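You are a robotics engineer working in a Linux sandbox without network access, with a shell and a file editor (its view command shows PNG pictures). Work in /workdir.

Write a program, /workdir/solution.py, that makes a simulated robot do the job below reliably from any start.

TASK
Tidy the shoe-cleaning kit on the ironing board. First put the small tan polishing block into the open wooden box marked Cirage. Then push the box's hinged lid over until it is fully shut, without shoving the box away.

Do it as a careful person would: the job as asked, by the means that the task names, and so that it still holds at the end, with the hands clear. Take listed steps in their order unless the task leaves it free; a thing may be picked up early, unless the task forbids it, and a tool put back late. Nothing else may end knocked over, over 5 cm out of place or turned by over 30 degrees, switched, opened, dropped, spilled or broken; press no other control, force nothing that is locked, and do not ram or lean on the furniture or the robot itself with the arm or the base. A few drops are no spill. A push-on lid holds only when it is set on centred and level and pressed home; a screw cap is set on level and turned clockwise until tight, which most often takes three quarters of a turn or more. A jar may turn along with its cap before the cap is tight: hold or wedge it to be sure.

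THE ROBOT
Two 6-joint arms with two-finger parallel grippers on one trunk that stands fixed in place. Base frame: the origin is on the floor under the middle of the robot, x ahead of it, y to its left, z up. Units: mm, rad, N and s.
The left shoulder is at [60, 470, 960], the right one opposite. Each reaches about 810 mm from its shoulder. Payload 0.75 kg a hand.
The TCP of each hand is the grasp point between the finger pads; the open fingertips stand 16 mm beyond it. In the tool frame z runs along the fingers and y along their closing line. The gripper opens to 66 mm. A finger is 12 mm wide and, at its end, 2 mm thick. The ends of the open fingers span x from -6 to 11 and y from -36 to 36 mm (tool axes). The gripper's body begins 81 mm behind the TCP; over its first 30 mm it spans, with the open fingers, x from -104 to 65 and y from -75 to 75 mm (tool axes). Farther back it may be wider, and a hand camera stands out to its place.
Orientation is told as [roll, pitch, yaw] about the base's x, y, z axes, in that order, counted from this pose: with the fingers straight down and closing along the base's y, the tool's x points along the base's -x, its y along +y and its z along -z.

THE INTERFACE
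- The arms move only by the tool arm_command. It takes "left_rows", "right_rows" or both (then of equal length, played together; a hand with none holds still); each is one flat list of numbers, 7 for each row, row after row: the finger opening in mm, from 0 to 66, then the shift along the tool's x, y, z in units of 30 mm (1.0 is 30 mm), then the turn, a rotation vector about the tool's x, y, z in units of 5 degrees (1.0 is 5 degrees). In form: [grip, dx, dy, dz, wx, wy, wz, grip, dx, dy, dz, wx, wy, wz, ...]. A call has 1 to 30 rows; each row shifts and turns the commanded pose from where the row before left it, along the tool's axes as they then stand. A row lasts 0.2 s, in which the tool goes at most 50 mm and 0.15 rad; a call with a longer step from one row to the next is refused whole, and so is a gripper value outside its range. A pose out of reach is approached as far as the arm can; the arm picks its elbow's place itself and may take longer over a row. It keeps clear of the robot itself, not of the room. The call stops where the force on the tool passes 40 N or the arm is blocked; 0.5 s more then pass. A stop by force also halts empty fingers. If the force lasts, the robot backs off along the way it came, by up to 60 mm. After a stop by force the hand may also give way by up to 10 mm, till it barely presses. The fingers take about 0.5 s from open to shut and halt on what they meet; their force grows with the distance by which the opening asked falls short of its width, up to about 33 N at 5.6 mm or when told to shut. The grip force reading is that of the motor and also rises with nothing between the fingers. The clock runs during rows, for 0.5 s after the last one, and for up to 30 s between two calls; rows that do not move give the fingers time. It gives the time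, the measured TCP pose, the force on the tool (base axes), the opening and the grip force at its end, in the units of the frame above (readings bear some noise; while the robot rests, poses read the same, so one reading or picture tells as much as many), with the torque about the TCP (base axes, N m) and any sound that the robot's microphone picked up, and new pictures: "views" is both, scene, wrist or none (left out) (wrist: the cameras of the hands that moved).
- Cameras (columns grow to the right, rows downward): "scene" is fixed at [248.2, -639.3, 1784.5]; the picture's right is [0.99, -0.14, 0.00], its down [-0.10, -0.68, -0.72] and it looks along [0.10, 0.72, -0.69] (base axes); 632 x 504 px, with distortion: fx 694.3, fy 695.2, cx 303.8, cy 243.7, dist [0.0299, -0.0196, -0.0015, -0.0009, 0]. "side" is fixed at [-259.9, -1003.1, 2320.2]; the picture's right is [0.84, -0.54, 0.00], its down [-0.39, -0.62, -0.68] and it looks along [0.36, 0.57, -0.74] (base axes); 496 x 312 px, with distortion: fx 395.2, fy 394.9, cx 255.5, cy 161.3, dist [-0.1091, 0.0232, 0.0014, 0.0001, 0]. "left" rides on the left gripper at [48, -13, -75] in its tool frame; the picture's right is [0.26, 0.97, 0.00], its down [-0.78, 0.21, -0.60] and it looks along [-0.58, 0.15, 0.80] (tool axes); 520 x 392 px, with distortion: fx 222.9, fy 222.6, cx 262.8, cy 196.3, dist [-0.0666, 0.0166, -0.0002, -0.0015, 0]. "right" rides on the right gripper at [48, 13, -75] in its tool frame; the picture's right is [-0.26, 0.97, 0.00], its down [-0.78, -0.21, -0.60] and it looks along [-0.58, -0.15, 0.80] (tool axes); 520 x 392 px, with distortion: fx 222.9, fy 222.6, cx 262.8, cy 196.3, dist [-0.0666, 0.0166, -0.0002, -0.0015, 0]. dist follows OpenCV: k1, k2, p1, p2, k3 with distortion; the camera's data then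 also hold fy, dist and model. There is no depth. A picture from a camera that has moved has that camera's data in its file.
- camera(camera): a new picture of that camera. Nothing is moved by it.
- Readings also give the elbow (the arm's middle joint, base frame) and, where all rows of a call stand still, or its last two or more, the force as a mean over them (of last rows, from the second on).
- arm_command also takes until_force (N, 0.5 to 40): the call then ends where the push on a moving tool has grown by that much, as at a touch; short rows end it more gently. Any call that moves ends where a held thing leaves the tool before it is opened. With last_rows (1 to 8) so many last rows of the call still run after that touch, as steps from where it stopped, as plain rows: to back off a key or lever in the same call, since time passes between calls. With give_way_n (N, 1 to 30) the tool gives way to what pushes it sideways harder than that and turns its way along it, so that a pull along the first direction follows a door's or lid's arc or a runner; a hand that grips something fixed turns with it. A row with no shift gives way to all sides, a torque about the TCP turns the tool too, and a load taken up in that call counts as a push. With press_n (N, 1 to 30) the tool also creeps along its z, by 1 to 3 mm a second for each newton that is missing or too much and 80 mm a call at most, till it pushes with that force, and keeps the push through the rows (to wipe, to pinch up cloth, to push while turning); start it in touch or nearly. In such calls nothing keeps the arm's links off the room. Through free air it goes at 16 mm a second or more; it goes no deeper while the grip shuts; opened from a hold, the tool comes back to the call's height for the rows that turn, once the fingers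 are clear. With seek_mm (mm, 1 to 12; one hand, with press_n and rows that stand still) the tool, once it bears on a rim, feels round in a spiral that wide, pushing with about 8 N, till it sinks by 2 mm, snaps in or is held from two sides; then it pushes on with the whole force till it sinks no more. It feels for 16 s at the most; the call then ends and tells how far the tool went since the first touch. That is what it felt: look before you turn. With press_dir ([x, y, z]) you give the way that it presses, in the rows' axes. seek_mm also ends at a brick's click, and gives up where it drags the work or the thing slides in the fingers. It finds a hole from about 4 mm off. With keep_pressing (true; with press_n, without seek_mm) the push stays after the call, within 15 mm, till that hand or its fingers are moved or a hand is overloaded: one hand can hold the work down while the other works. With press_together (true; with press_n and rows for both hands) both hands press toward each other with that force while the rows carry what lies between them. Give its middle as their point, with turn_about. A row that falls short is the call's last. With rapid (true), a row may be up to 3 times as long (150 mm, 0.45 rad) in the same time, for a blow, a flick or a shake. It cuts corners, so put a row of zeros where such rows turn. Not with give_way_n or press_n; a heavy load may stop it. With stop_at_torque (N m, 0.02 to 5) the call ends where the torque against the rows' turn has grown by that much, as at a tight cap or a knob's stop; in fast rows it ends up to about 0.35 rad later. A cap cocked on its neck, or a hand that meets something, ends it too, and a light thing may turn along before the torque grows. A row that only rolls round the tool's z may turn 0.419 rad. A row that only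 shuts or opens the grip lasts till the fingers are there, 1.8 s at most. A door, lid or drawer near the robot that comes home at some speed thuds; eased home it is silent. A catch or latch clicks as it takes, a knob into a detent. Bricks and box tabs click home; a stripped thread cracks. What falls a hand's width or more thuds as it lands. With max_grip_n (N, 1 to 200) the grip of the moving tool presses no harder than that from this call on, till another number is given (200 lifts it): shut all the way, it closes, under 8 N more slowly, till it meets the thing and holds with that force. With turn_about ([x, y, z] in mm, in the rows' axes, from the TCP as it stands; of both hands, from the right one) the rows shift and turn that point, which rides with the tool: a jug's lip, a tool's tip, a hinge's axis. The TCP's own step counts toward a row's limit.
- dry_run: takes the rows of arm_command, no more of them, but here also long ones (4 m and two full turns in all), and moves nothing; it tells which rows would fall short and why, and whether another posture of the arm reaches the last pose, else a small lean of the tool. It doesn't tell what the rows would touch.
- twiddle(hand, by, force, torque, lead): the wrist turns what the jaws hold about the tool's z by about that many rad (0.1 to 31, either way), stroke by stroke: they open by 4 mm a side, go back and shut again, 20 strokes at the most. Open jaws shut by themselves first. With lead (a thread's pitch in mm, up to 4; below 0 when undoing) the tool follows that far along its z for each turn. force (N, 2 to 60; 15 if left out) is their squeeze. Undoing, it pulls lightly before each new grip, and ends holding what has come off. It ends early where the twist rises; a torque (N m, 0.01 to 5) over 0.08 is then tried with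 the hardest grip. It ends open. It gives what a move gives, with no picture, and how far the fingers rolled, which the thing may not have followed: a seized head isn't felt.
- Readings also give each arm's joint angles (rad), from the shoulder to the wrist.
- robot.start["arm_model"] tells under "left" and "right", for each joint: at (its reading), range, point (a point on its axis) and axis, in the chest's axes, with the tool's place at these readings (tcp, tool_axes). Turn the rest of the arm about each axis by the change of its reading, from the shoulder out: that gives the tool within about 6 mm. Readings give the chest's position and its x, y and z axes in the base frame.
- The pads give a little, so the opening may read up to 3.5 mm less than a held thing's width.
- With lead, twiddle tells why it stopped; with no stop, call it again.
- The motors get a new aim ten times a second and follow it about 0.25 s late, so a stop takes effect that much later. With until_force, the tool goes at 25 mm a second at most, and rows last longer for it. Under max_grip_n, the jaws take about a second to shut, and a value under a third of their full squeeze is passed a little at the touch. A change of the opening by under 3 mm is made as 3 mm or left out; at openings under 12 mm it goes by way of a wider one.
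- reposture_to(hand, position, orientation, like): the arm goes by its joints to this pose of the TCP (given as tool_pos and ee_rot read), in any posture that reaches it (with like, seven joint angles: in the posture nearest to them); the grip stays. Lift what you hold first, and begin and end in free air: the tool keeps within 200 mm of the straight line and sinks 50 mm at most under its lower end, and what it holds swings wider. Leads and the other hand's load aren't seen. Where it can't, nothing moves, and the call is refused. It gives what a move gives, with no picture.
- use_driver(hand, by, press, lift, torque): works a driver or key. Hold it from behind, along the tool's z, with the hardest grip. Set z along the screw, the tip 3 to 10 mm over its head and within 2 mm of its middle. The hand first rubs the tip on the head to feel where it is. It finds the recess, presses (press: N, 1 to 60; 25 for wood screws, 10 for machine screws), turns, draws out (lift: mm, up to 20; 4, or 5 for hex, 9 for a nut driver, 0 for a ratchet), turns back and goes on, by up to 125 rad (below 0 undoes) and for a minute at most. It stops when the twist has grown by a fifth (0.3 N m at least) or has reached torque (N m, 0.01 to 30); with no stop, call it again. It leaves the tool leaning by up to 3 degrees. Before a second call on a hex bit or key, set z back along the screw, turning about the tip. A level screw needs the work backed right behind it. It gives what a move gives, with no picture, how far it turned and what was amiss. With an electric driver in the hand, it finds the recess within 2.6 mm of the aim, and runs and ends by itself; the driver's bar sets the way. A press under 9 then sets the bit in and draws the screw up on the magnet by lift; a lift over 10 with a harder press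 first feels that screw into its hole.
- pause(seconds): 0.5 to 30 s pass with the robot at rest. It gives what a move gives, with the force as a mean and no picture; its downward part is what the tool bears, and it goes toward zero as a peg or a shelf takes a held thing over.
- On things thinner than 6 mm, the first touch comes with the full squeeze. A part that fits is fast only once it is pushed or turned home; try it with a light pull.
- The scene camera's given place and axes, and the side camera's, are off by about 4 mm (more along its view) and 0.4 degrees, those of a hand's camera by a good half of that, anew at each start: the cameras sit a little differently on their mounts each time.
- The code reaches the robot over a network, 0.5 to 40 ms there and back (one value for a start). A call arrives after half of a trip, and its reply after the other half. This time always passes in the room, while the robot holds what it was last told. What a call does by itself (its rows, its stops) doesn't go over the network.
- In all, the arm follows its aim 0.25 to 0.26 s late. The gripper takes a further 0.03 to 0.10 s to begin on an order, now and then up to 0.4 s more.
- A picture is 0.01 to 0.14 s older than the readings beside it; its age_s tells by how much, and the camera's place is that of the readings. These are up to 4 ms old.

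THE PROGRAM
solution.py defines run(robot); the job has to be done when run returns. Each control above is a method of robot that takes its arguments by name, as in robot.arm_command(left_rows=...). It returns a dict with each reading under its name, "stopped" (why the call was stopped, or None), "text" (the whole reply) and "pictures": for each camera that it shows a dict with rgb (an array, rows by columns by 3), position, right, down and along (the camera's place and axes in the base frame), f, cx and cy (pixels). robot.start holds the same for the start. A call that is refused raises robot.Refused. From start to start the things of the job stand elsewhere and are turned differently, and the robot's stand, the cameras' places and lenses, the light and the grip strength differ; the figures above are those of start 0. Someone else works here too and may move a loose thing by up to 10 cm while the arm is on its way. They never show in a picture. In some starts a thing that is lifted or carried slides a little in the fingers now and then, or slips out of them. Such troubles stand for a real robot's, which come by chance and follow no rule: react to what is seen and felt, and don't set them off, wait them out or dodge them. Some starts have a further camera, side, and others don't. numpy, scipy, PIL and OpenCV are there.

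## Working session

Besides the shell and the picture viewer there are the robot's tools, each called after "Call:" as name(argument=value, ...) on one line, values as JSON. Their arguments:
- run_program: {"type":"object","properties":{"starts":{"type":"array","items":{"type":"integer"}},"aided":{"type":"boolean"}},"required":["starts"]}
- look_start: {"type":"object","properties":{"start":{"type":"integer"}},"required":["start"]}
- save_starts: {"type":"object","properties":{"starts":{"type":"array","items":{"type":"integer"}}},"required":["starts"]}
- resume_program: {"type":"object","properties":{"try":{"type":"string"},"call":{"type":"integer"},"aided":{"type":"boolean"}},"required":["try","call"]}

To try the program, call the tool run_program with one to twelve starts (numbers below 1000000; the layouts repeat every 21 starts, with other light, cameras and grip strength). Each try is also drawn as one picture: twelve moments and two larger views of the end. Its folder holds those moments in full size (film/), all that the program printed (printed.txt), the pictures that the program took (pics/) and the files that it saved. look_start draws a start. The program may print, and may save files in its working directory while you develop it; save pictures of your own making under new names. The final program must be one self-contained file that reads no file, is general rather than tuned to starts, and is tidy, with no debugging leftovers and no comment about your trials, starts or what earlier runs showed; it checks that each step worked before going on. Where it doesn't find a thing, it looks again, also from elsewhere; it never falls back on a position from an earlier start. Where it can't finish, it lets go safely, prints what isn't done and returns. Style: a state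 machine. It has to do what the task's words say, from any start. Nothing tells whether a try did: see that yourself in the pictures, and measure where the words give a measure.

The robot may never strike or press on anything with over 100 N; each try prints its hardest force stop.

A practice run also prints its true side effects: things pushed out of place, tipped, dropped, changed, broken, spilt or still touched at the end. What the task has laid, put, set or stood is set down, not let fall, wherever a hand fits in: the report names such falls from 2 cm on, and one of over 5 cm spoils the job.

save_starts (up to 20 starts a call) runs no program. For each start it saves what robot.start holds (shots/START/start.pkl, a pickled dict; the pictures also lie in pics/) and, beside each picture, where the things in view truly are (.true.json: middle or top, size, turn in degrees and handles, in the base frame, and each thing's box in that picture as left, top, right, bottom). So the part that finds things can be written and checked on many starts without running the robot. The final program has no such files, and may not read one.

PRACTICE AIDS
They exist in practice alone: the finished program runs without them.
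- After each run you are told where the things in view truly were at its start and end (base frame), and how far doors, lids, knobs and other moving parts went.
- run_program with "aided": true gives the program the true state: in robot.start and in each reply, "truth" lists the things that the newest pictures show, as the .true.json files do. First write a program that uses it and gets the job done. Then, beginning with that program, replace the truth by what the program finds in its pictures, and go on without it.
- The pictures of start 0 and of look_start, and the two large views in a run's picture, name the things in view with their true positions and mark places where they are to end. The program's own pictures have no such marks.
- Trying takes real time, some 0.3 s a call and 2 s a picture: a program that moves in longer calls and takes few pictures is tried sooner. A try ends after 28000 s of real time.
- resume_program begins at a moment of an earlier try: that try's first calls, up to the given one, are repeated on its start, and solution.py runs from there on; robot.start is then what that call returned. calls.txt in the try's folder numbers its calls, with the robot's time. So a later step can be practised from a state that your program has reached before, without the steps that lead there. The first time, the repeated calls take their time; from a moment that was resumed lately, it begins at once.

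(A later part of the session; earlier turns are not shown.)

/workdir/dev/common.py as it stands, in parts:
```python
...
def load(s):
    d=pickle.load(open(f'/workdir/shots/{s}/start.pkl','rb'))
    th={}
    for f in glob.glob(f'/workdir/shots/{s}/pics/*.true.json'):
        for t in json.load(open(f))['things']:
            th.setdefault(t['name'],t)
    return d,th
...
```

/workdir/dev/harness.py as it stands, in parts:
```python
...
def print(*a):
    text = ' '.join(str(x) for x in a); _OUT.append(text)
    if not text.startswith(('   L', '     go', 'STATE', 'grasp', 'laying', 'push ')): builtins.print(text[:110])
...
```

```bash
cd /workdir/dev; cat > verify.py <<'EOF'
import sys,glob,json,cv2,numpy as np,os
runs=sorted(sum([glob.glob(f'/workdir/runs/{p}*') for p in sys.argv[1:]],[])); tiles=[]
for r in runs:
    if not os.path.isdir(r+'/pics'): print('skip',r); continue
    pics=sorted(p for p in glob.glob(r+'/pics/*.json') if p.endswith(('_left.json','_right.json')))[2:]
    pos=np.array([json.load(open(p))['position'] for p in pics]); d=np.linalg.norm(np.diff(pos,axis=0),axis=1)
    dups=[i+1 for i in range(len(d)) if d[i]<3.5 and len(d)-i>=6]
    if not dups: print(r,d.round()); continue
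    im=cv2.imread(pics[dups[-1]][:-4]+'png'); im=cv2.resize(im,(320,241),interpolation=cv2.INTER_AREA)
    end=cv2.imread(sorted(glob.glob(r+'/film/*.png'))[-1]); end=cv2.resize(end,(302,241),interpolation=cv2.INTER_AREA)
    t=np.hstack([im,end]); cv2.putText(t,r.split('start')[-1],(4,20),0,0.7,(255,255,255),2); tiles.append(t)
while len(tiles)%3: tiles.append(tiles[0]*0)
cv2.imwrite('m0.png',np.vstack([np.hstack(tiles[i:i+3]) for i in range(0,len(tiles),3)]))
EOF
python verify.py 027_; ls -la m0.png
```

```text
-rw-r--r-- 1 agent agent 2487479 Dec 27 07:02 m0.png
```

View /workdir/dev/m0.png

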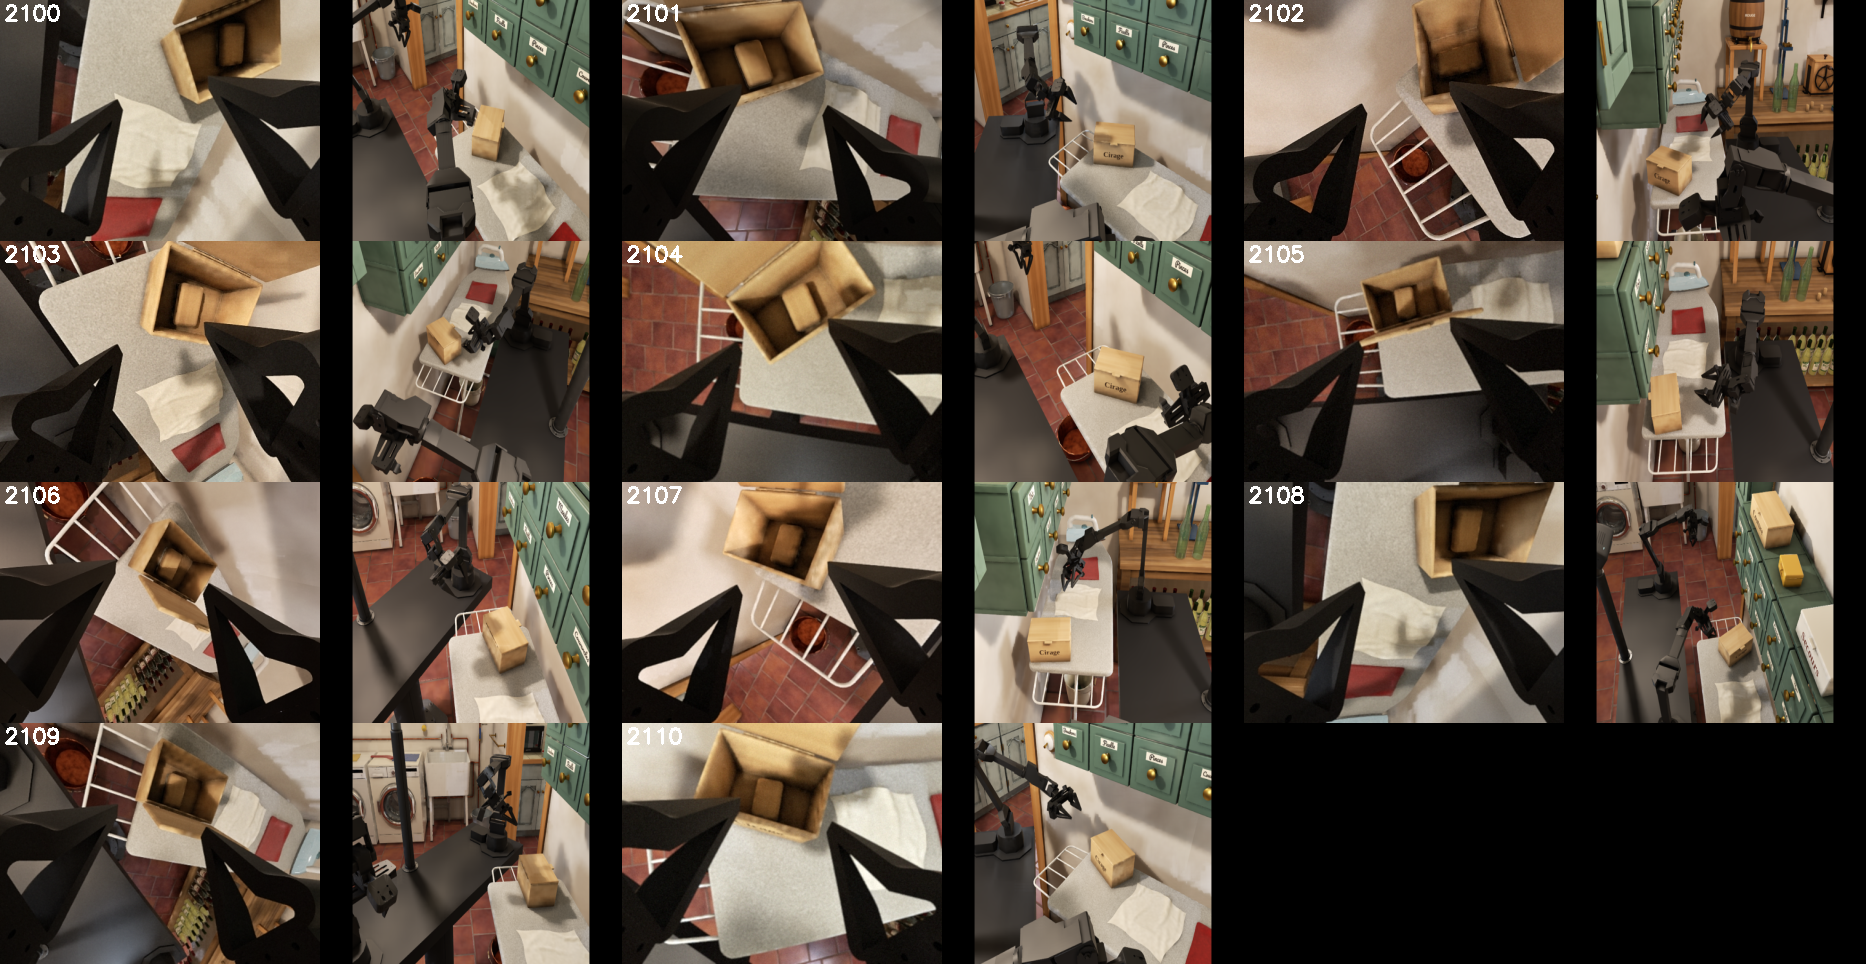

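```bash
cd /workdir/dev; cat > zoomin.py <<'EOF'
import sys,glob,json,cv2,numpy as np
out=[]
for name in sys.argv[1:]:
    r=glob.glob(f'/workdir/runs/{name}')[0]
    pics=sorted(p for p in glob.glob(r+'/pics/*.json') if p.endswith(('_left.json','_right.json')))[2:]
    pos=np.array([json.load(open(p))['position'] for p in pics]); d=np.linalg.norm(np.diff(pos,axis=0),axis=1)
    k=[i+1 for i in range(len(d)) if d[i]<3.5 and len(d)-i>=6][-1]
    out.append(np.hstack([np.uint8(255*(cv2.imread(pics[j][:-4]+'png')/255)**0.6) for j in (k-3,k-2,k)]))
cv2.imwrite('m1.png',np.vstack(out))
EOF
python zoomin.py 027_start2102
```

```text
(no output)
```

View /workdir/dev/m1.png

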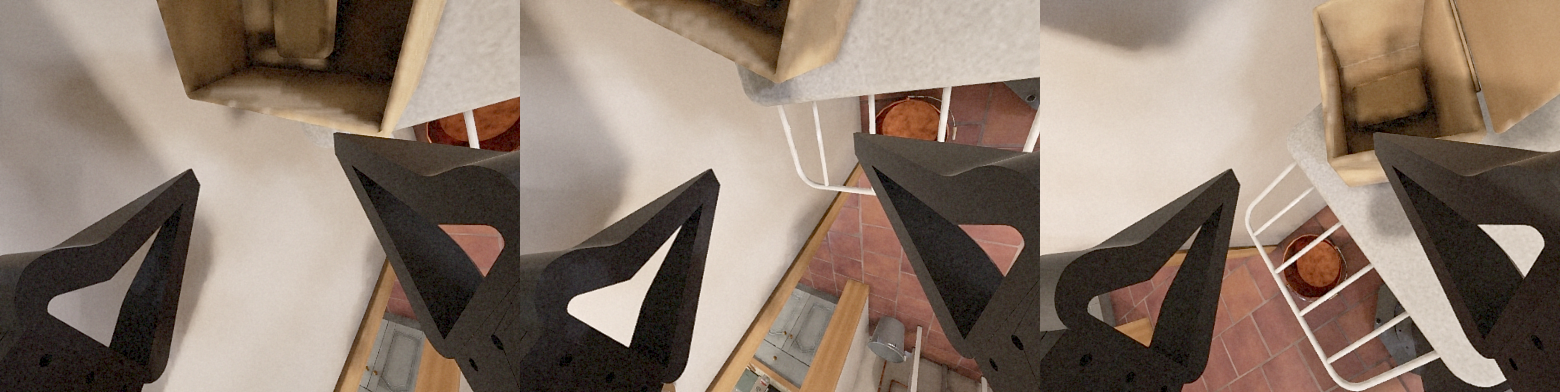

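Call:
run_program(starts=[2111,2112,2113,2114,2115,2116,2117,2118,2119,2120])

```text
start 2111: the program ran to its end; ended at 180 s after 99 calls; force stops 0; side effects: none; picture: runs/028_start2111/film.png
truly, at the start (base frame, mm): felt polishing block middle [387.0, 79.0, 895.0], turned 130.0 degrees; shoe polish box middle [441.0, 256.0, 929.0], turned -90.0 degrees; shoe polish box lid middle [517.0, 256.0, 1039.0], turned to 100.3 degrees (shut 0.0, open 105.0); corks drawer middle [416.0, 416.0, 1316.0], slid to 0.0 (shut 0.0, open 133.0); string drawer middle [543.0, 289.0, 1316.0], slid to 0.0 (shut 0.0, open 133.0); nuts drawer middle [416.0, 416.0, 1466.0], slid to 0.0 (shut 0.0, open 133.0); soap drawer middle [543.0, 289.0, 1466.0], slid to 0.0 (shut 0.0, open 133.0); back kitchen light switch middle [276.0, 714.0, 1193.0], turned to 22.0 degrees (shut -22.0, open 22.0)
truly, at the end (base frame, mm): shoe polish box middle [441.0, 256.0, 929.0], turned -90.0 degrees; shoe polish box lid middle [440.0, 256.0, 983.0], turned to -0.0 degrees (shut 0.0, open 105.0); string drawer middle [543.0, 289.0, 1316.0], slid to 0.0 (shut 0.0, open 133.0); corks drawer middle [416.0, 416.0, 1316.0], slid to 0.0 (shut 0.0, open 133.0); pegs drawer middle [670.0, 161.0, 1316.0], slid to 0.0 (shut 0.0, open 133.0); soap drawer middle [543.0, 289.0, 1466.0], slid to 0.0 (shut 0.0, open 133.0); nuts drawer middle [416.0, 416.0, 1466.0], slid to 0.0 (shut 0.0, open 133.0); creased napkin middle [634.0, 5.0, 880.0], its own corners [[460.0, 11.0, 880.0], [612.0, -157.0, 883.0], [786.0, -4.0, 880.0], [636.0, 162.0, 881.0]], 100% lying open
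truly, parts that move: shoe polish box lid turns from 0 (shut) to 105 (open) degrees: 100.3 at the start, -0 to 100.4 on the way, -0 at the end; corks drawer slides from 0 (shut) to 133 (open) mm: 0 at the start, 0 to 0 on the way, 0 at the end; string drawer slides from 0 (shut) to 133 (open) mm: 0 at the start, 0 to 0 on the way, 0 at the end; nuts drawer slides from 0 (shut) to 133 (open) mm: 0 at the start, 0 to 0 on the way, 0 at the end; soap drawer slides from 0 (shut) to 133 (open) mm: 0 at the start, 0 to 0 on the way, 0 at the end; back kitchen light switch turns from -22 (shut) to 22 (open) degrees: 22 at the start, 22 to 22 on the way, 22 at the end; pegs drawer slides from 0 (shut) to 133 (open) mm: 0 at the start, 0 to 0 on the way, 0 at the end; lids drawer slides from 0 (shut) to 133 (open) mm: 0 at the start, 0 to 0 on the way, 0 at the end
The block is in the box and the lid is shut.

start 2112: the program ran to its end; ended at 205 s after 179 calls; force stops 0; side effects: none; picture: runs/028_start2112/film.png
truly, at the start (base frame, mm): felt polishing block middle [365.0, 74.0, 895.0], turned -172.0 degrees; shoe polish box middle [491.0, 232.0, 929.0], turned -20.0 degrees; shoe polish box lid middle [517.0, 304.0, 1039.0], turned to 100.3 degrees (shut 0.0, open 105.0); corks drawer middle [380.0, 380.0, 1316.0], slid to 0.0 (shut 0.0, open 133.0); string drawer middle [508.0, 253.0, 1316.0], slid to 0.0 (shut 0.0, open 133.0); nuts drawer middle [380.0, 380.0, 1466.0], slid to 0.0 (shut 0.0, open 133.0); soap drawer middle [508.0, 253.0, 1466.0], slid to 0.0 (shut 0.0, open 133.0); pegs drawer middle [635.0, 126.0, 1316.0], slid to 0.0 (shut 0.0, open 133.0)
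truly, at the end (base frame, mm): shoe polish box middle [491.0, 232.0, 929.0], turned -20.0 degrees; shoe polish box lid middle [490.0, 231.0, 983.0], turned to -0.0 degrees (shut 0.0, open 105.0); corks drawer middle [380.0, 380.0, 1316.0], slid to 0.0 (shut 0.0, open 133.0); string drawer middle [508.0, 253.0, 1316.0], slid to 0.0 (shut 0.0, open 133.0); nuts drawer middle [380.0, 380.0, 1466.0], slid to 0.0 (shut 0.0, open 133.0)
truly, parts that move: shoe polish box lid turns from 0 (shut) to 105 (open) degrees: 100.3 at the start, -0 to 100.7 on the way, -0 at the end; corks drawer slides from 0 (shut) to 133 (open) mm: 0 at the start, 0 to 0 on the way, 0 at the end; string drawer slides from 0 (shut) to 133 (open) mm: 0 at the start, 0 to 0 on the way, 0 at the end; nuts drawer slides from 0 (shut) to 133 (open) mm: 0 at the start, 0 to 0 on the way, 0 at the end; soap drawer slides from 0 (shut) to 133 (open) mm: 0 at the start, 0 to 0 on the way, 0 at the end; pegs drawer slides from 0 (shut) to 133 (open) mm: 0 at the start, 0 to 0 on the way, 0 at the end; lids drawer slides from 0 (shut) to 133 (open) mm: 0 at the start, 0 to 0 on the way, 0 at the end; moulds drawer slides from 0 (shut) to 133 (open) mm: 0 at the start, 0 to 0 on the way, 0 at the end
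take_block: the arm stopped: stopped in row 8 (left hand): the held thing left the tool; the commanded pose is now the measured one
take_block: the arm stopped: stopped in row 8 (left hand): the held thing left the tool; the commanded pose is now the measured one
The block is in the box and the lid is shut.

start 2113: the program ran to its end; ended at 171 s after 117 calls; force stops 0; side effects: none; picture: runs/028_start2113/film.png
truly, at the start (base frame, mm): felt polishing block middle [436.0, -114.0, 895.0], turned 138.0 degrees; shoe polish box middle [479.0, 14.0, 929.0], turned 6.0 degrees; shoe polish box lid middle [471.0, 90.0, 1039.0], turned to 100.3 degrees (shut 0.0, open 105.0); napkin middle [448.0, -560.0, 881.0], its own corners [[340.0, -466.0, 880.0], [340.0, -471.0, 881.0], [346.0, -470.0, 882.0], [350.0, -467.0, 883.0]], 26% lying open; lids drawer middle [588.0, -390.0, 1316.0], slid to 0.0 (shut 0.0, open 133.0); radish drawer middle [588.0, -570.0, 1316.0], slid to 0.0 (shut 0.0, open 133.0); creased napkin middle [452.0, -295.0, 880.0], its own corners [[333.0, -168.0, 880.0], [322.0, -394.0, 883.0], [553.0, -408.0, 880.0], [565.0, -185.0, 881.0]], 100% lying open; ironing board middle [447.0, -399.0, 439.0], turned -90.0 degrees; pegs drawer middle [588.0, -210.0, 1316.0], slid to 0.0 (shut 0.0, open 133.0); bay drawer middle [588.0, -390.0, 1466.0], slid to 0.0 (shut 0.0, open 133.0); leek drawer middle [588.0, -750.0, 1316.0], slid to 0.0 (shut 0.0, open 133.0); spice jar middle [594.0, -390.0, 1466.0], turned -90.0 degrees; thyme drawer middle [588.0, -570.0, 1466.0], slid to 0.0 (shut 0.0, open 133.0); spice jar middle [594.0, -570.0, 1466.0], turned -90.0 degrees
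truly, at the end (base frame, mm): shoe polish box middle [479.0, 14.0, 929.0], turned 6.0 degrees; shoe polish box lid middle [479.0, 13.0, 983.0], turned to -0.0 degrees (shut 0.0, open 105.0); creased napkin middle [452.0, -295.0, 880.0], its own corners [[333.0, -168.0, 880.0], [322.0, -394.0, 883.0], [553.0, -408.0, 880.0], [565.0, -185.0, 881.0]], 100% lying open; string drawer middle [588.0, -30.0, 1316.0], slid to 0.0 (shut 0.0, open 133.0); corks drawer middle [588.0, 150.0, 1316.0], slid to 0.0 (shut 0.0, open 133.0); pegs drawer middle [588.0, -210.0, 1316.0], slid to 0.0 (shut 0.0, open 133.0)
truly, parts that move: shoe polish box lid turns from 0 (shut) to 105 (open) degrees: 100.3 at the start, -0 to 100.5 on the way, -0 at the end; lids drawer slides from 0 (shut) to 133 (open) mm: 0 at the start, 0 to 0 on the way, 0 at the end; radish drawer slides from 0 (shut) to 133 (open) mm: 0 at the start, 0 to 0 on the way, 0 at the end; pegs drawer slides from 0 (shut) to 133 (open) mm: 0 at the start, 0 to 0 on the way, 0 at the end; bay drawer slides from 0 (shut) to 133 (open) mm: 0 at the start, 0 to 0 on the way, 0 at the end; leek drawer slides from 0 (shut) to 133 (open) mm: 0 at the start, 0 to 0 on the way, 0 at the end; thyme drawer slides from 0 (shut) to 133 (open) mm: 0 at the start, 0 to 0 on the way, 0 at the end; string drawer slides from 0 (shut) to 133 (open) mm: 0 at the start, 0 to 0 on the way, 0 at the end
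The block is in the box and the lid is shut.

start 2114: the program ran to its end; ended at 237 s after 139 calls; force stops 0; side effects: none; picture: runs/028_start2114/film.png
truly, at the start (base frame, mm): felt polishing block middle [347.0, -27.0, 895.0], turned 34.0 degrees; shoe polish box middle [492.0, -12.0, 929.0], turned -88.0 degrees; shoe polish box lid middle [568.0, -9.0, 1039.0], turned to 100.3 degrees (shut 0.0, open 105.0); napkin middle [448.0, -560.0, 881.0], its own corners [[340.0, -466.0, 880.0], [340.0, -471.0, 881.0], [346.0, -470.0, 882.0], [350.0, -467.0, 883.0]], 26% lying open; lids drawer middle [588.0, -390.0, 1316.0], slid to 0.0 (shut 0.0, open 133.0); radish drawer middle [588.0, -570.0, 1316.0], slid to 0.0 (shut 0.0, open 133.0); creased napkin middle [452.0, -295.0, 880.0], its own corners [[333.0, -168.0, 880.0], [322.0, -394.0, 883.0], [553.0, -408.0, 880.0], [565.0, -185.0, 881.0]], 100% lying open; ironing board middle [447.0, -399.0, 439.0], turned -90.0 degrees; pegs drawer middle [588.0, -210.0, 1316.0], slid to 0.0 (shut 0.0, open 133.0); bay drawer middle [588.0, -390.0, 1466.0], slid to 0.0 (shut 0.0, open 133.0)
truly, at the end (base frame, mm): shoe polish box middle [492.0, -12.0, 929.0], turned -88.0 degrees; shoe polish box lid middle [491.0, -12.0, 983.0], turned to -0.0 degrees (shut 0.0, open 105.0); creased napkin middle [452.0, -295.0, 880.0], its own corners [[333.0, -168.0, 880.0], [322.0, -394.0, 883.0], [553.0, -408.0, 880.0], [565.0, -185.0, 881.0]], 100% lying open; pegs drawer middle [588.0, -210.0, 1316.0], slid to 0.0 (shut 0.0, open 133.0); ironing board middle [447.0, -399.0, 439.0], turned -90.0 degrees; lids drawer middle [588.0, -390.0, 1316.0], slid to 0.0 (shut 0.0, open 133.0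); string drawer middle [588.0, -30.0, 1316.0], slid to 0.0 (shut 0.0, open 133.0); napkin middle [448.0, -560.0, 881.0], its own corners [[340.0, -466.0, 880.0], [340.0, -471.0, 881.0], [346.0, -470.0, 882.0], [350.0, -467.0, 883.0]], 26% lying open; moulds drawer middle [588.0, -210.0, 1466.0], slid to 0.0 (shut 0.0, open 133.0)
truly, parts that move: shoe polish box lid turns from 0 (shut) to 105 (open) degrees: 100.3 at the start, -0 to 100.4 on the way, -0 at the end; lids drawer slides from 0 (shut) to 133 (open) mm: 0 at the start, 0 to 0 on the way, 0 at the end; radish drawer slides from 0 (shut) to 133 (open) mm: 0 at the start, 0 to 0 on the way, 0 at the end; pegs drawer slides from 0 (shut) to 133 (open) mm: 0 at the start, 0 to 0 on the way, 0 at the end; bay drawer slides from 0 (shut) to 133 (open) mm: 0 at the start, 0 to 0 on the way, 0 at the end; moulds drawer slides from 0 (shut) to 133 (open) mm: 0 at the start, 0 to 0 on the way, 0 at the end; string drawer slides from 0 (shut) to 133 (open) mm: 0 at the start, 0 to 0 on the way, 0 at the end; back kitchen light switch turns from -22 (shut) to 22 (open) degrees: 22 at the start, 22 to 22 on the way, 22 at the end
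reach_block: the block is not where it was
The block is in the box and the lid is shut.

start 2115: the program ran to its end; ended at 171 s after 155 calls; force stops 0; side effects: none; picture: runs/028_start2115/film.png
truly, at the start (base frame, mm): felt polishing block middle [371.0, 134.0, 895.0], turned 164.0 degrees; shoe polish box middle [519.0, 249.0, 929.0], turned 161.0 degrees; shoe polish box lid middle [494.0, 177.0, 1039.0], turned to 100.3 degrees (shut 0.0, open 105.0); corks drawer middle [416.0, 416.0, 1316.0], slid to 0.0 (shut 0.0, open 133.0); string drawer middle [543.0, 289.0, 1316.0], slid to 0.0 (shut 0.0, open 133.0); nuts drawer middle [416.0, 416.0, 1466.0], slid to 0.0 (shut 0.0, open 133.0); soap drawer middle [543.0, 289.0, 1466.0], slid to 0.0 (shut 0.0, open 133.0)
truly, at the end (base frame, mm): shoe polish box middle [519.0, 249.0, 929.0], turned 161.0 degrees; shoe polish box lid middle [519.0, 250.0, 983.0], turned to -0.0 degrees (shut 0.0, open 105.0); string drawer middle [543.0, 289.0, 1316.0], slid to 0.0 (shut 0.0, open 133.0); corks drawer middle [416.0, 416.0, 1316.0], slid to 0.0 (shut 0.0, open 133.0); pegs drawer middle [670.0, 161.0, 1316.0], slid to 0.0 (shut 0.0, open 133.0); creased napkin middle [634.0, 5.0, 880.0], its own corners [[460.0, 11.0, 880.0], [612.0, -157.0, 883.0], [786.0, -4.0, 880.0], [636.0, 162.0, 881.0]], 100% lying open; soap drawer middle [543.0, 289.0, 1466.0], slid to 0.0 (shut 0.0, open 133.0); nuts drawer middle [416.0, 416.0, 1466.0], slid to 0.0 (shut 0.0, open 133.0)
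truly, parts that move: shoe polish box lid turns from 0 (shut) to 105 (open) degrees: 100.3 at the start, -0 to 100.7 on the way, -0 at the end; corks drawer slides from 0 (shut) to 133 (open) mm: 0 at the start, 0 to 0 on the way, 0 at the end; string drawer slides from 0 (shut) to 133 (open) mm: 0 at the start, 0 to 0 on the way, 0 at the end; nuts drawer slides from 0 (shut) to 133 (open) mm: 0 at the start, 0 to 0 on the way, 0 at the end; soap drawer slides from 0 (shut) to 133 (open) mm: 0 at the start, 0 to 0 on the way, 0 at the end; pegs drawer slides from 0 (shut) to 133 (open) mm: 0 at the start, 0 to 0 on the way, 0 at the end; lids drawer slides from 0 (shut) to 133 (open) mm: 0 at the start, 0 to 0 on the way, 0 at the end; back kitchen light switch turns from -22 (shut) to 22 (open) degrees: 22 at the start, 22 to 22 on the way, 22 at the end
The block is in the box and the lid is shut.

start 2116: the program ran to its end; ended at 191 s after 174 calls; force stops 0; side effects: none; picture: runs/028_start2116/film.png
truly, at the start (base frame, mm): felt polishing block middle [352.0, 85.0, 895.0], turned -3.0 degrees; shoe polish box middle [513.0, 157.0, 929.0], turned 105.0 degrees; shoe polish box lid middle [440.0, 137.0, 1039.0], turned to 100.3 degrees (shut 0.0, open 105.0); corks drawer middle [451.0, 380.0, 1316.0], slid to 0.0 (shut 0.0, open 133.0); string drawer middle [578.0, 253.0, 1316.0], slid to 0.0 (shut 0.0, open 133.0); nuts drawer middle [451.0, 380.0, 1466.0], slid to 0.0 (shut 0.0, open 133.0); soap drawer middle [578.0, 253.0, 1466.0], slid to 0.0 (shut 0.0, open 133.0); pegs drawer middle [706.0, 126.0, 1316.0], slid to 0.0 (shut 0.0, open 133.0)
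truly, at the end (base frame, mm): shoe polish box middle [513.0, 157.0, 929.0], turned 105.0 degrees; shoe polish box lid middle [514.0, 157.0, 983.0], turned to -0.0 degrees (shut 0.0, open 105.0); string drawer middle [578.0, 253.0, 1316.0], slid to 0.0 (shut 0.0, open 133.0); corks drawer middle [451.0, 380.0, 1316.0], slid to 0.0 (shut 0.0, open 133.0); creased napkin middle [669.0, -30.0, 880.0], its own corners [[496.0, -24.0, 880.0], [647.0, -192.0, 883.0], [821.0, -40.0, 880.0], [672.0, 127.0, 881.0]], 100% lying open; pegs drawer middle [706.0, 126.0, 1316.0], slid to 0.0 (shut 0.0, open 133.0); soap drawer middle [578.0, 253.0, 1466.0], slid to 0.0 (shut 0.0, open 133.0)
truly, parts that move: shoe polish box lid turns from 0 (shut) to 105 (open) degrees: 100.3 at the start, -0 to 100.5 on the way, -0 at the end; corks drawer slides from 0 (shut) to 133 (open) mm: 0 at the start, 0 to 0 on the way, 0 at the end; string drawer slides from 0 (shut) to 133 (open) mm: 0 at the start, 0 to 0 on the way, 0 at the end; nuts drawer slides from 0 (shut) to 133 (open) mm: 0 at the start, 0 to 0 on the way, 0 at the end; soap drawer slides from 0 (shut) to 133 (open) mm: 0 at the start, 0 to 0 on the way, 0 at the end; pegs drawer slides from 0 (shut) to 133 (open) mm: 0 at the start, 0 to 0 on the way, 0 at the end; back kitchen light switch turns from -22 (shut) to 22 (open) degrees: 22 at the start, 22 to 22 on the way, 22 at the end; lids drawer slides from 0 (shut) to 133 (open) mm: 0 at the start, 0 to 0 on the way, 0 at the end
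reach_block: the block is not where it was
The block is in the box and the lid is shut.

start 2117: the program ran to its end; ended at 248 s after 132 calls; force stops 0; side effects: none; picture: runs/028_start2117/film.png
truly, at the start (base frame, mm): felt polishing block middle [259.0, -172.0, 895.0], turned 140.0 degrees; shoe polish box middle [443.0, -118.0, 929.0], turned -60.0 degrees; shoe polish box lid middle [509.0, -80.0, 1039.0], turned to 100.3 degrees (shut 0.0, open 105.0); pegs drawer middle [538.0, -310.0, 1316.0], slid to 0.0 (shut 0.0, open 133.0); string drawer middle [538.0, -130.0, 1316.0], slid to 0.0 (shut 0.0, open 133.0); moulds drawer middle [538.0, -310.0, 1466.0], slid to 0.0 (shut 0.0, open 133.0); soap drawer middle [538.0, -130.0, 1466.0], slid to 0.0 (shut 0.0, open 133.0); lids drawer middle [538.0, -490.0, 1316.0], slid to 0.0 (shut 0.0, open 133.0); creased napkin middle [402.0, -395.0, 880.0], its own corners [[283.0, -268.0, 880.0], [272.0, -494.0, 883.0], [503.0, -508.0, 880.0], [515.0, -285.0, 881.0]], 100% lying open; corks drawer middle [538.0, 50.0, 1316.0], slid to 0.0 (shut 0.0, open 133.0)
truly, at the end (base frame, mm): shoe polish box middle [443.0, -118.0, 929.0], turned -60.0 degrees; shoe polish box lid middle [442.0, -118.0, 983.0], turned to -0.0 degrees (shut 0.0, open 105.0); creased napkin middle [402.0, -395.0, 880.0], its own corners [[283.0, -268.0, 880.0], [272.0, -494.0, 883.0], [503.0, -508.0, 880.0], [515.0, -285.0, 881.0]], 100% lying open; ironing board middle [397.0, -499.0, 439.0], turned -90.0 degrees; pegs drawer middle [538.0, -310.0, 1316.0], slid to 0.0 (shut 0.0, open 133.0); lids drawer middle [538.0, -490.0, 1316.0], slid to 0.0 (shut 0.0, open 133.0); napkin middle [398.0,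 -660.0, 881.0], its own corners [[290.0, -566.0, 880.0], [290.0, -571.0, 881.0], [296.0, -570.0, 882.0], [300.0, -567.0, 883.0]], 26% lying open; string drawer middle [538.0, -130.0, 1316.0], slid to 0.0 (shut 0.0, open 133.0); back kitchen light switch middle [650.0, 360.0, 1193.0], turned to 22.0 degrees (shut -22.0, open 22.0); moulds drawer middle [538.0, -310.0, 1466.0], slid to 0.0 (shut 0.0, open 133.0)
truly, parts that move: shoe polish box lid turns from 0 (shut) to 105 (open) degrees: 100.3 at the start, -0 to 100.4 on the way, -0 at the end; pegs drawer slides from 0 (shut) to 133 (open) mm: 0 at the start, 0 to 0 on the way, 0 at the end; string drawer slides from 0 (shut) to 133 (open) mm: 0 at the start, 0 to 0 on the way, 0 at the end; moulds drawer slides from 0 (shut) to 133 (open) mm: 0 at the start, 0 to 0 on the way, 0 at the end; soap drawer slides from 0 (shut) to 133 (open) mm: 0 at the start, 0 to 0 on the way, 0 at the end; lids drawer slides from 0 (shut) to 133 (open) mm: 0 at the start, 0 to 0 on the way, 0 at the end; corks drawer slides from 0 (shut) to 133 (open) mm: 0 at the start, 0 to 0 on the way, 0 at the end; nuts drawer slides from 0 (shut) to 133 (open) mm: 0 at the start, 0 to 0 on the way, 0 at the end
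reach_block: the block is not where it was
The block is in the box and the lid is shut.

start 2118: the program ran to its end; ended at 183 s after 145 calls; force stops 0; side effects: none; picture: runs/028_start2118/film.png
truly, at the start (base frame, mm): felt polishing block middle [325.0, 71.0, 895.0], turned -126.0 degrees; shoe polish box middle [453.0, 235.0, 929.0], turned -158.0 degrees; shoe polish box lid middle [481.0, 164.0, 1039.0], turned to 100.3 degrees (shut 0.0, open 105.0); corks drawer middle [380.0, 380.0, 1316.0], slid to 0.0 (shut 0.0, open 133.0); string drawer middle [508.0, 253.0, 1316.0], slid to 0.0 (shut 0.0, open 133.0); nuts drawer middle [380.0, 380.0, 1466.0], slid to 0.0 (shut 0.0, open 133.0); soap drawer middle [508.0, 253.0, 1466.0], slid to 0.0 (shut 0.0, open 133.0); pegs drawer middle [635.0, 126.0, 1316.0], slid to 0.0 (shut 0.0, open 133.0)
truly, at the end (base frame, mm): shoe polish box middle [447.0, 243.0, 929.0], turned -159.0 degrees; shoe polish box lid middle [447.0, 243.0, 983.0], turned to -0.0 degrees (shut 0.0, open 105.0); corks drawer middle [380.0, 380.0, 1316.0], slid to 0.0 (shut 0.0, open 133.0); string drawer middle [508.0, 253.0, 1316.0], slid to 0.0 (shut 0.0, open 133.0); creased napkin middle [599.0, -30.0, 880.0], its own corners [[425.0, -24.0, 880.0], [577.0, -192.0, 883.0], [750.0, -40.0, 880.0], [601.0, 127.0, 881.0]], 100% lying open; pegs drawer middle [635.0, 126.0, 1316.0], slid to 0.0 (shut 0.0, open 133.0)
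truly, parts that move: shoe polish box lid turns from 0 (shut) to 105 (open) degrees: 100.3 at the start, -0 to 105 on the way, -0 at the end; corks drawer slides from 0 (shut) to 133 (open) mm: 0 at the start, 0 to 0 on the way, 0 at the end; string drawer slides from 0 (shut) to 133 (open) mm: 0 at the start, 0 to 0 on the way, 0 at the end; nuts drawer slides from 0 (shut) to 133 (open) mm: 0 at the start, 0 to 0 on the way, 0 at the end; soap drawer slides from 0 (shut) to 133 (open) mm: 0 at the start, 0 to 0 on the way, 0 at the end; pegs drawer slides from 0 (shut) to 133 (open) mm: 0 at the start, 0 to 0 on the way, 0 at the end; back kitchen light switch turns from -22 (shut) to 22 (open) degrees: 22 at the start, 22 to 22 on the way, 22 at the end; moulds drawer slides from 0 (shut) to 133 (open) mm: 0 at the start, 0 to 0 on the way, 0 at the end
The block is in the box and the lid is shut.

start 2119: the program ran to its end; ended at 214 s after 115 calls; force stops 0; side effects: none; picture: runs/028_start2119/film.png
truly, at the start (base frame, mm): felt polishing block middle [288.0, -88.0, 895.0], turned 92.0 degrees; shoe polish box middle [474.0, -92.0, 929.0], turned -28.0 degrees; shoe polish box lid middle [510.0, -25.0, 1039.0], turned to 100.3 degrees (shut 0.0, open 105.0); string drawer middle [538.0, -130.0, 1316.0], slid to 0.0 (shut 0.0, open 133.0); pegs drawer middle [538.0, -310.0, 1316.0], slid to 0.0 (shut 0.0, open 133.0); corks drawer middle [538.0, 50.0, 1316.0], slid to 0.0 (shut 0.0, open 133.0); soap drawer middle [538.0, -130.0, 1466.0], slid to 0.0 (shut 0.0, open 133.0); back kitchen light switch middle [650.0, 360.0, 1193.0], turned to 22.0 degrees (shut -22.0, open 22.0); moulds drawer middle [538.0, -310.0,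 1466.0], slid to 0.0 (shut 0.0, open 133.0); lids drawer middle [538.0, -490.0, 1316.0], slid to 0.0 (shut 0.0, open 133.0); creased napkin middle [402.0, -395.0, 880.0], its own corners [[283.0, -268.0, 880.0], [272.0, -494.0, 883.0], [503.0, -508.0, 880.0], [515.0, -285.0, 881.0]], 100% lying open; nuts drawer middle [538.0, 50.0, 1466.0], slid to 0.0 (shut 0.0, open 133.0)
truly, at the end (base frame, mm): shoe polish box middle [474.0, -92.0, 929.0], turned -28.0 degrees; shoe polish box lid middle [474.0, -93.0, 983.0], turned to -0.0 degrees (shut 0.0, open 105.0); corks drawer middle [538.0, 50.0, 1316.0], slid to 0.0 (shut 0.0, open 133.0); back kitchen light switch middle [650.0, 360.0, 1193.0], turned to 22.0 degrees (shut -22.0, open 22.0); string drawer middle [538.0, -130.0, 1316.0], slid to 0.0 (shut 0.0, open 133.0); creased napkin middle [402.0, -395.0, 880.0], its own corners [[283.0, -268.0, 880.0], [272.0, -494.0, 883.0], [503.0, -508.0, 880.0], [515.0, -285.0, 881.0]], 100% lying open
truly, parts that move: shoe polish box lid turns from 0 (shut) to 105 (open) degrees: 100.3 at the start, -0 to 100.4 on the way, -0 at the end; string drawer slides from 0 (shut) to 133 (open) mm: 0 at the start, 0 to 0 on the way, 0 at the end; pegs drawer slides from 0 (shut) to 133 (open) mm: 0 at the start, 0 to 0 on the way, 0 at the end; corks drawer slides from 0 (shut) to 133 (open) mm: 0 at the start, 0 to 0 on the way, 0 at the end; soap drawer slides from 0 (shut) to 133 (open) mm: 0 at the start, 0 to 0 on the way, 0 at the end; back kitchen light switch turns from -22 (shut) to 22 (open) degrees: 22 at the start, 22 to 22 on the way, 22 at the end; moulds drawer slides from 0 (shut) to 133 (open) mm: 0 at the start, 0 to 0 on the way, 0 at the end; lids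 drawer slides from 0 (shut) to 133 (open) mm: 0 at the start, 0 to 0 on the way, 0 at the end
The block is in the box and the lid is shut.

start 2120: the program ran to its end; ended at 224 s after 135 calls; force stops 0; side effects: none; picture: runs/028_start2120/film.png
truly, at the start (base frame, mm): felt polishing block middle [307.0, 27.0, 895.0], turned 108.0 degrees; shoe polish box middle [475.0, -17.0, 929.0], turned 117.0 degrees; shoe polish box lid middle [407.0, -52.0, 1039.0], turned to 100.3 degrees (shut 0.0, open 105.0); napkin middle [448.0, -560.0, 881.0], its own corners [[340.0, -466.0, 880.0], [340.0, -471.0, 881.0], [346.0, -470.0, 882.0], [350.0, -467.0, 883.0]], 26% lying open; lids drawer middle [588.0, -390.0, 1316.0], slid to 0.0 (shut 0.0, open 133.0); radish drawer middle [588.0, -570.0, 1316.0], slid to 0.0 (shut 0.0, open 133.0); creased napkin middle [452.0, -295.0, 880.0], its own corners [[333.0, -168.0, 880.0], [322.0, -394.0, 883.0], [553.0, -408.0, 880.0], [565.0, -185.0, 881.0]], 100% lying open; ironing board middle [447.0, -399.0, 439.0], turned -90.0 degrees; pegs drawer middle [588.0, -210.0, 1316.0], slid to 0.0 (shut 0.0, open 133.0); bay drawer middle [588.0, -390.0, 1466.0], slid to 0.0 (shut 0.0, open 133.0); thyme drawer middle [588.0, -570.0, 1466.0], slid to 0.0 (shut 0.0, open 133.0)
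truly, at the end (base frame, mm): shoe polish box middle [475.0, -17.0, 929.0], turned 117.0 degrees; shoe polish box lid middle [476.0, -17.0, 983.0], turned to -0.0 degrees (shut 0.0, open 105.0); napkin middle [448.0, -560.0, 881.0], its own corners [[340.0, -466.0, 880.0], [340.0, -471.0, 881.0], [346.0, -470.0, 882.0], [350.0, -467.0, 883.0]], 26% lying open; lids drawer middle [588.0, -390.0, 1316.0], slid to 0.0 (shut 0.0, open 133.0); string drawer middle [588.0, -30.0, 1316.0], slid to 0.0 (shut 0.0, open 133.0); radish drawer middle [588.0, -570.0, 1316.0], slid to 0.0 (shut 0.0, open 133.0); corks drawer middle [588.0, 150.0, 1316.0], slid to 0.0 (shut 0.0, open 133.0); creased napkin middle [452.0, -295.0, 880.0], its own corners [[333.0, -168.0, 880.0], [322.0, -394.0, 883.0], [553.0, -408.0, 880.0], [565.0, -185.0, 881.0]], 100% lying open; ironing board middle [447.0, -399.0, 439.0], turned -90.0 degrees; pegs drawer middle [588.0, -210.0, 1316.0], slid to 0.0 (shut 0.0, open 133.0); bay drawer middle [588.0, -390.0, 1466.0], slid to 0.0 (shut 0.0, open 133.0); leek drawer middle [588.0, -750.0, 1316.0], slid to 0.0 (shut 0.0, open 133.0); thyme drawer middle [588.0, -570.0, 1466.0], slid to 0.0 (shut 0.0, open 133.0); soap drawer middle [588.0, -30.0, 1466.0], slid to 0.0 (shut 0.0, open 133.0)
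truly, parts that move: shoe polish box lid turns from 0 (shut) to 105 (open) degrees: 100.3 at the start, -0 to 100.4 on the way, -0 at the end; lids drawer slides from 0 (shut) to 133 (open) mm: 0 at the start, 0 to 0 on the way, 0 at the end; radish drawer slides from 0 (shut) to 133 (open) mm: 0 at the start, 0 to 0 on the way, 0 at the end; pegs drawer slides from 0 (shut) to 133 (open) mm: 0 at the start, 0 to 0 on the way, 0 at the end; bay drawer slides from 0 (shut) to 133 (open) mm: 0 at the start, 0 to 0 on the way, 0 at the end; thyme drawer slides from 0 (shut) to 133 (open) mm: 0 at the start, 0 to 0 on the way, 0 at the end; corks drawer slides from 0 (shut) to 133 (open) mm: 0 at the start, 0 to 0 on the way, 0 at the end; string drawer slides from 0 (shut) to 133 (open) mm: 0 at the start, 0 to 0 on the way, 0 at the end
The block is in the box and the lid is shut.
```

```bash
cd /workdir/dev; python verify.py 028_; cat > seq.py <<'EOF'
import sys,glob,json,cv2,numpy as np,os
r='/workdir/runs/'+sys.argv[1]; kind=sys.argv[2]; a,b=int(sys.argv[3]),int(sys.argv[4]); step=int(sys.argv[5]) if len(sys.argv)>5 else 1
pics=sorted(p for p in glob.glob(r+'/pics/*.png') if p.endswith(('_left.png','_right.png') if kind=='hand' else '_'+kind+'.png'))
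print(len(pics)); tiles=[]
for p in pics[a:b:step]:
    im=cv2.imread(p); im=cv2.resize(im,(312,int(312*im.shape[0]/im.shape[1])),interpolation=cv2.INTER_AREA); cv2.putText(im,os.path.basename(p)[:3],(4,20),0,0.7,(255,255,255),2); tiles.append(im)
while len(tiles)%6: tiles.append(tiles[0]*0)
cv2.imwrite('m1.png',np.vstack([np.hstack(tiles[i:i+6]) for i in range(0,len(tiles),6)]))
EOF
mv seq.py picseq.py; python picseq.py 028_start2118 scene 8 32
```

```text
35
```

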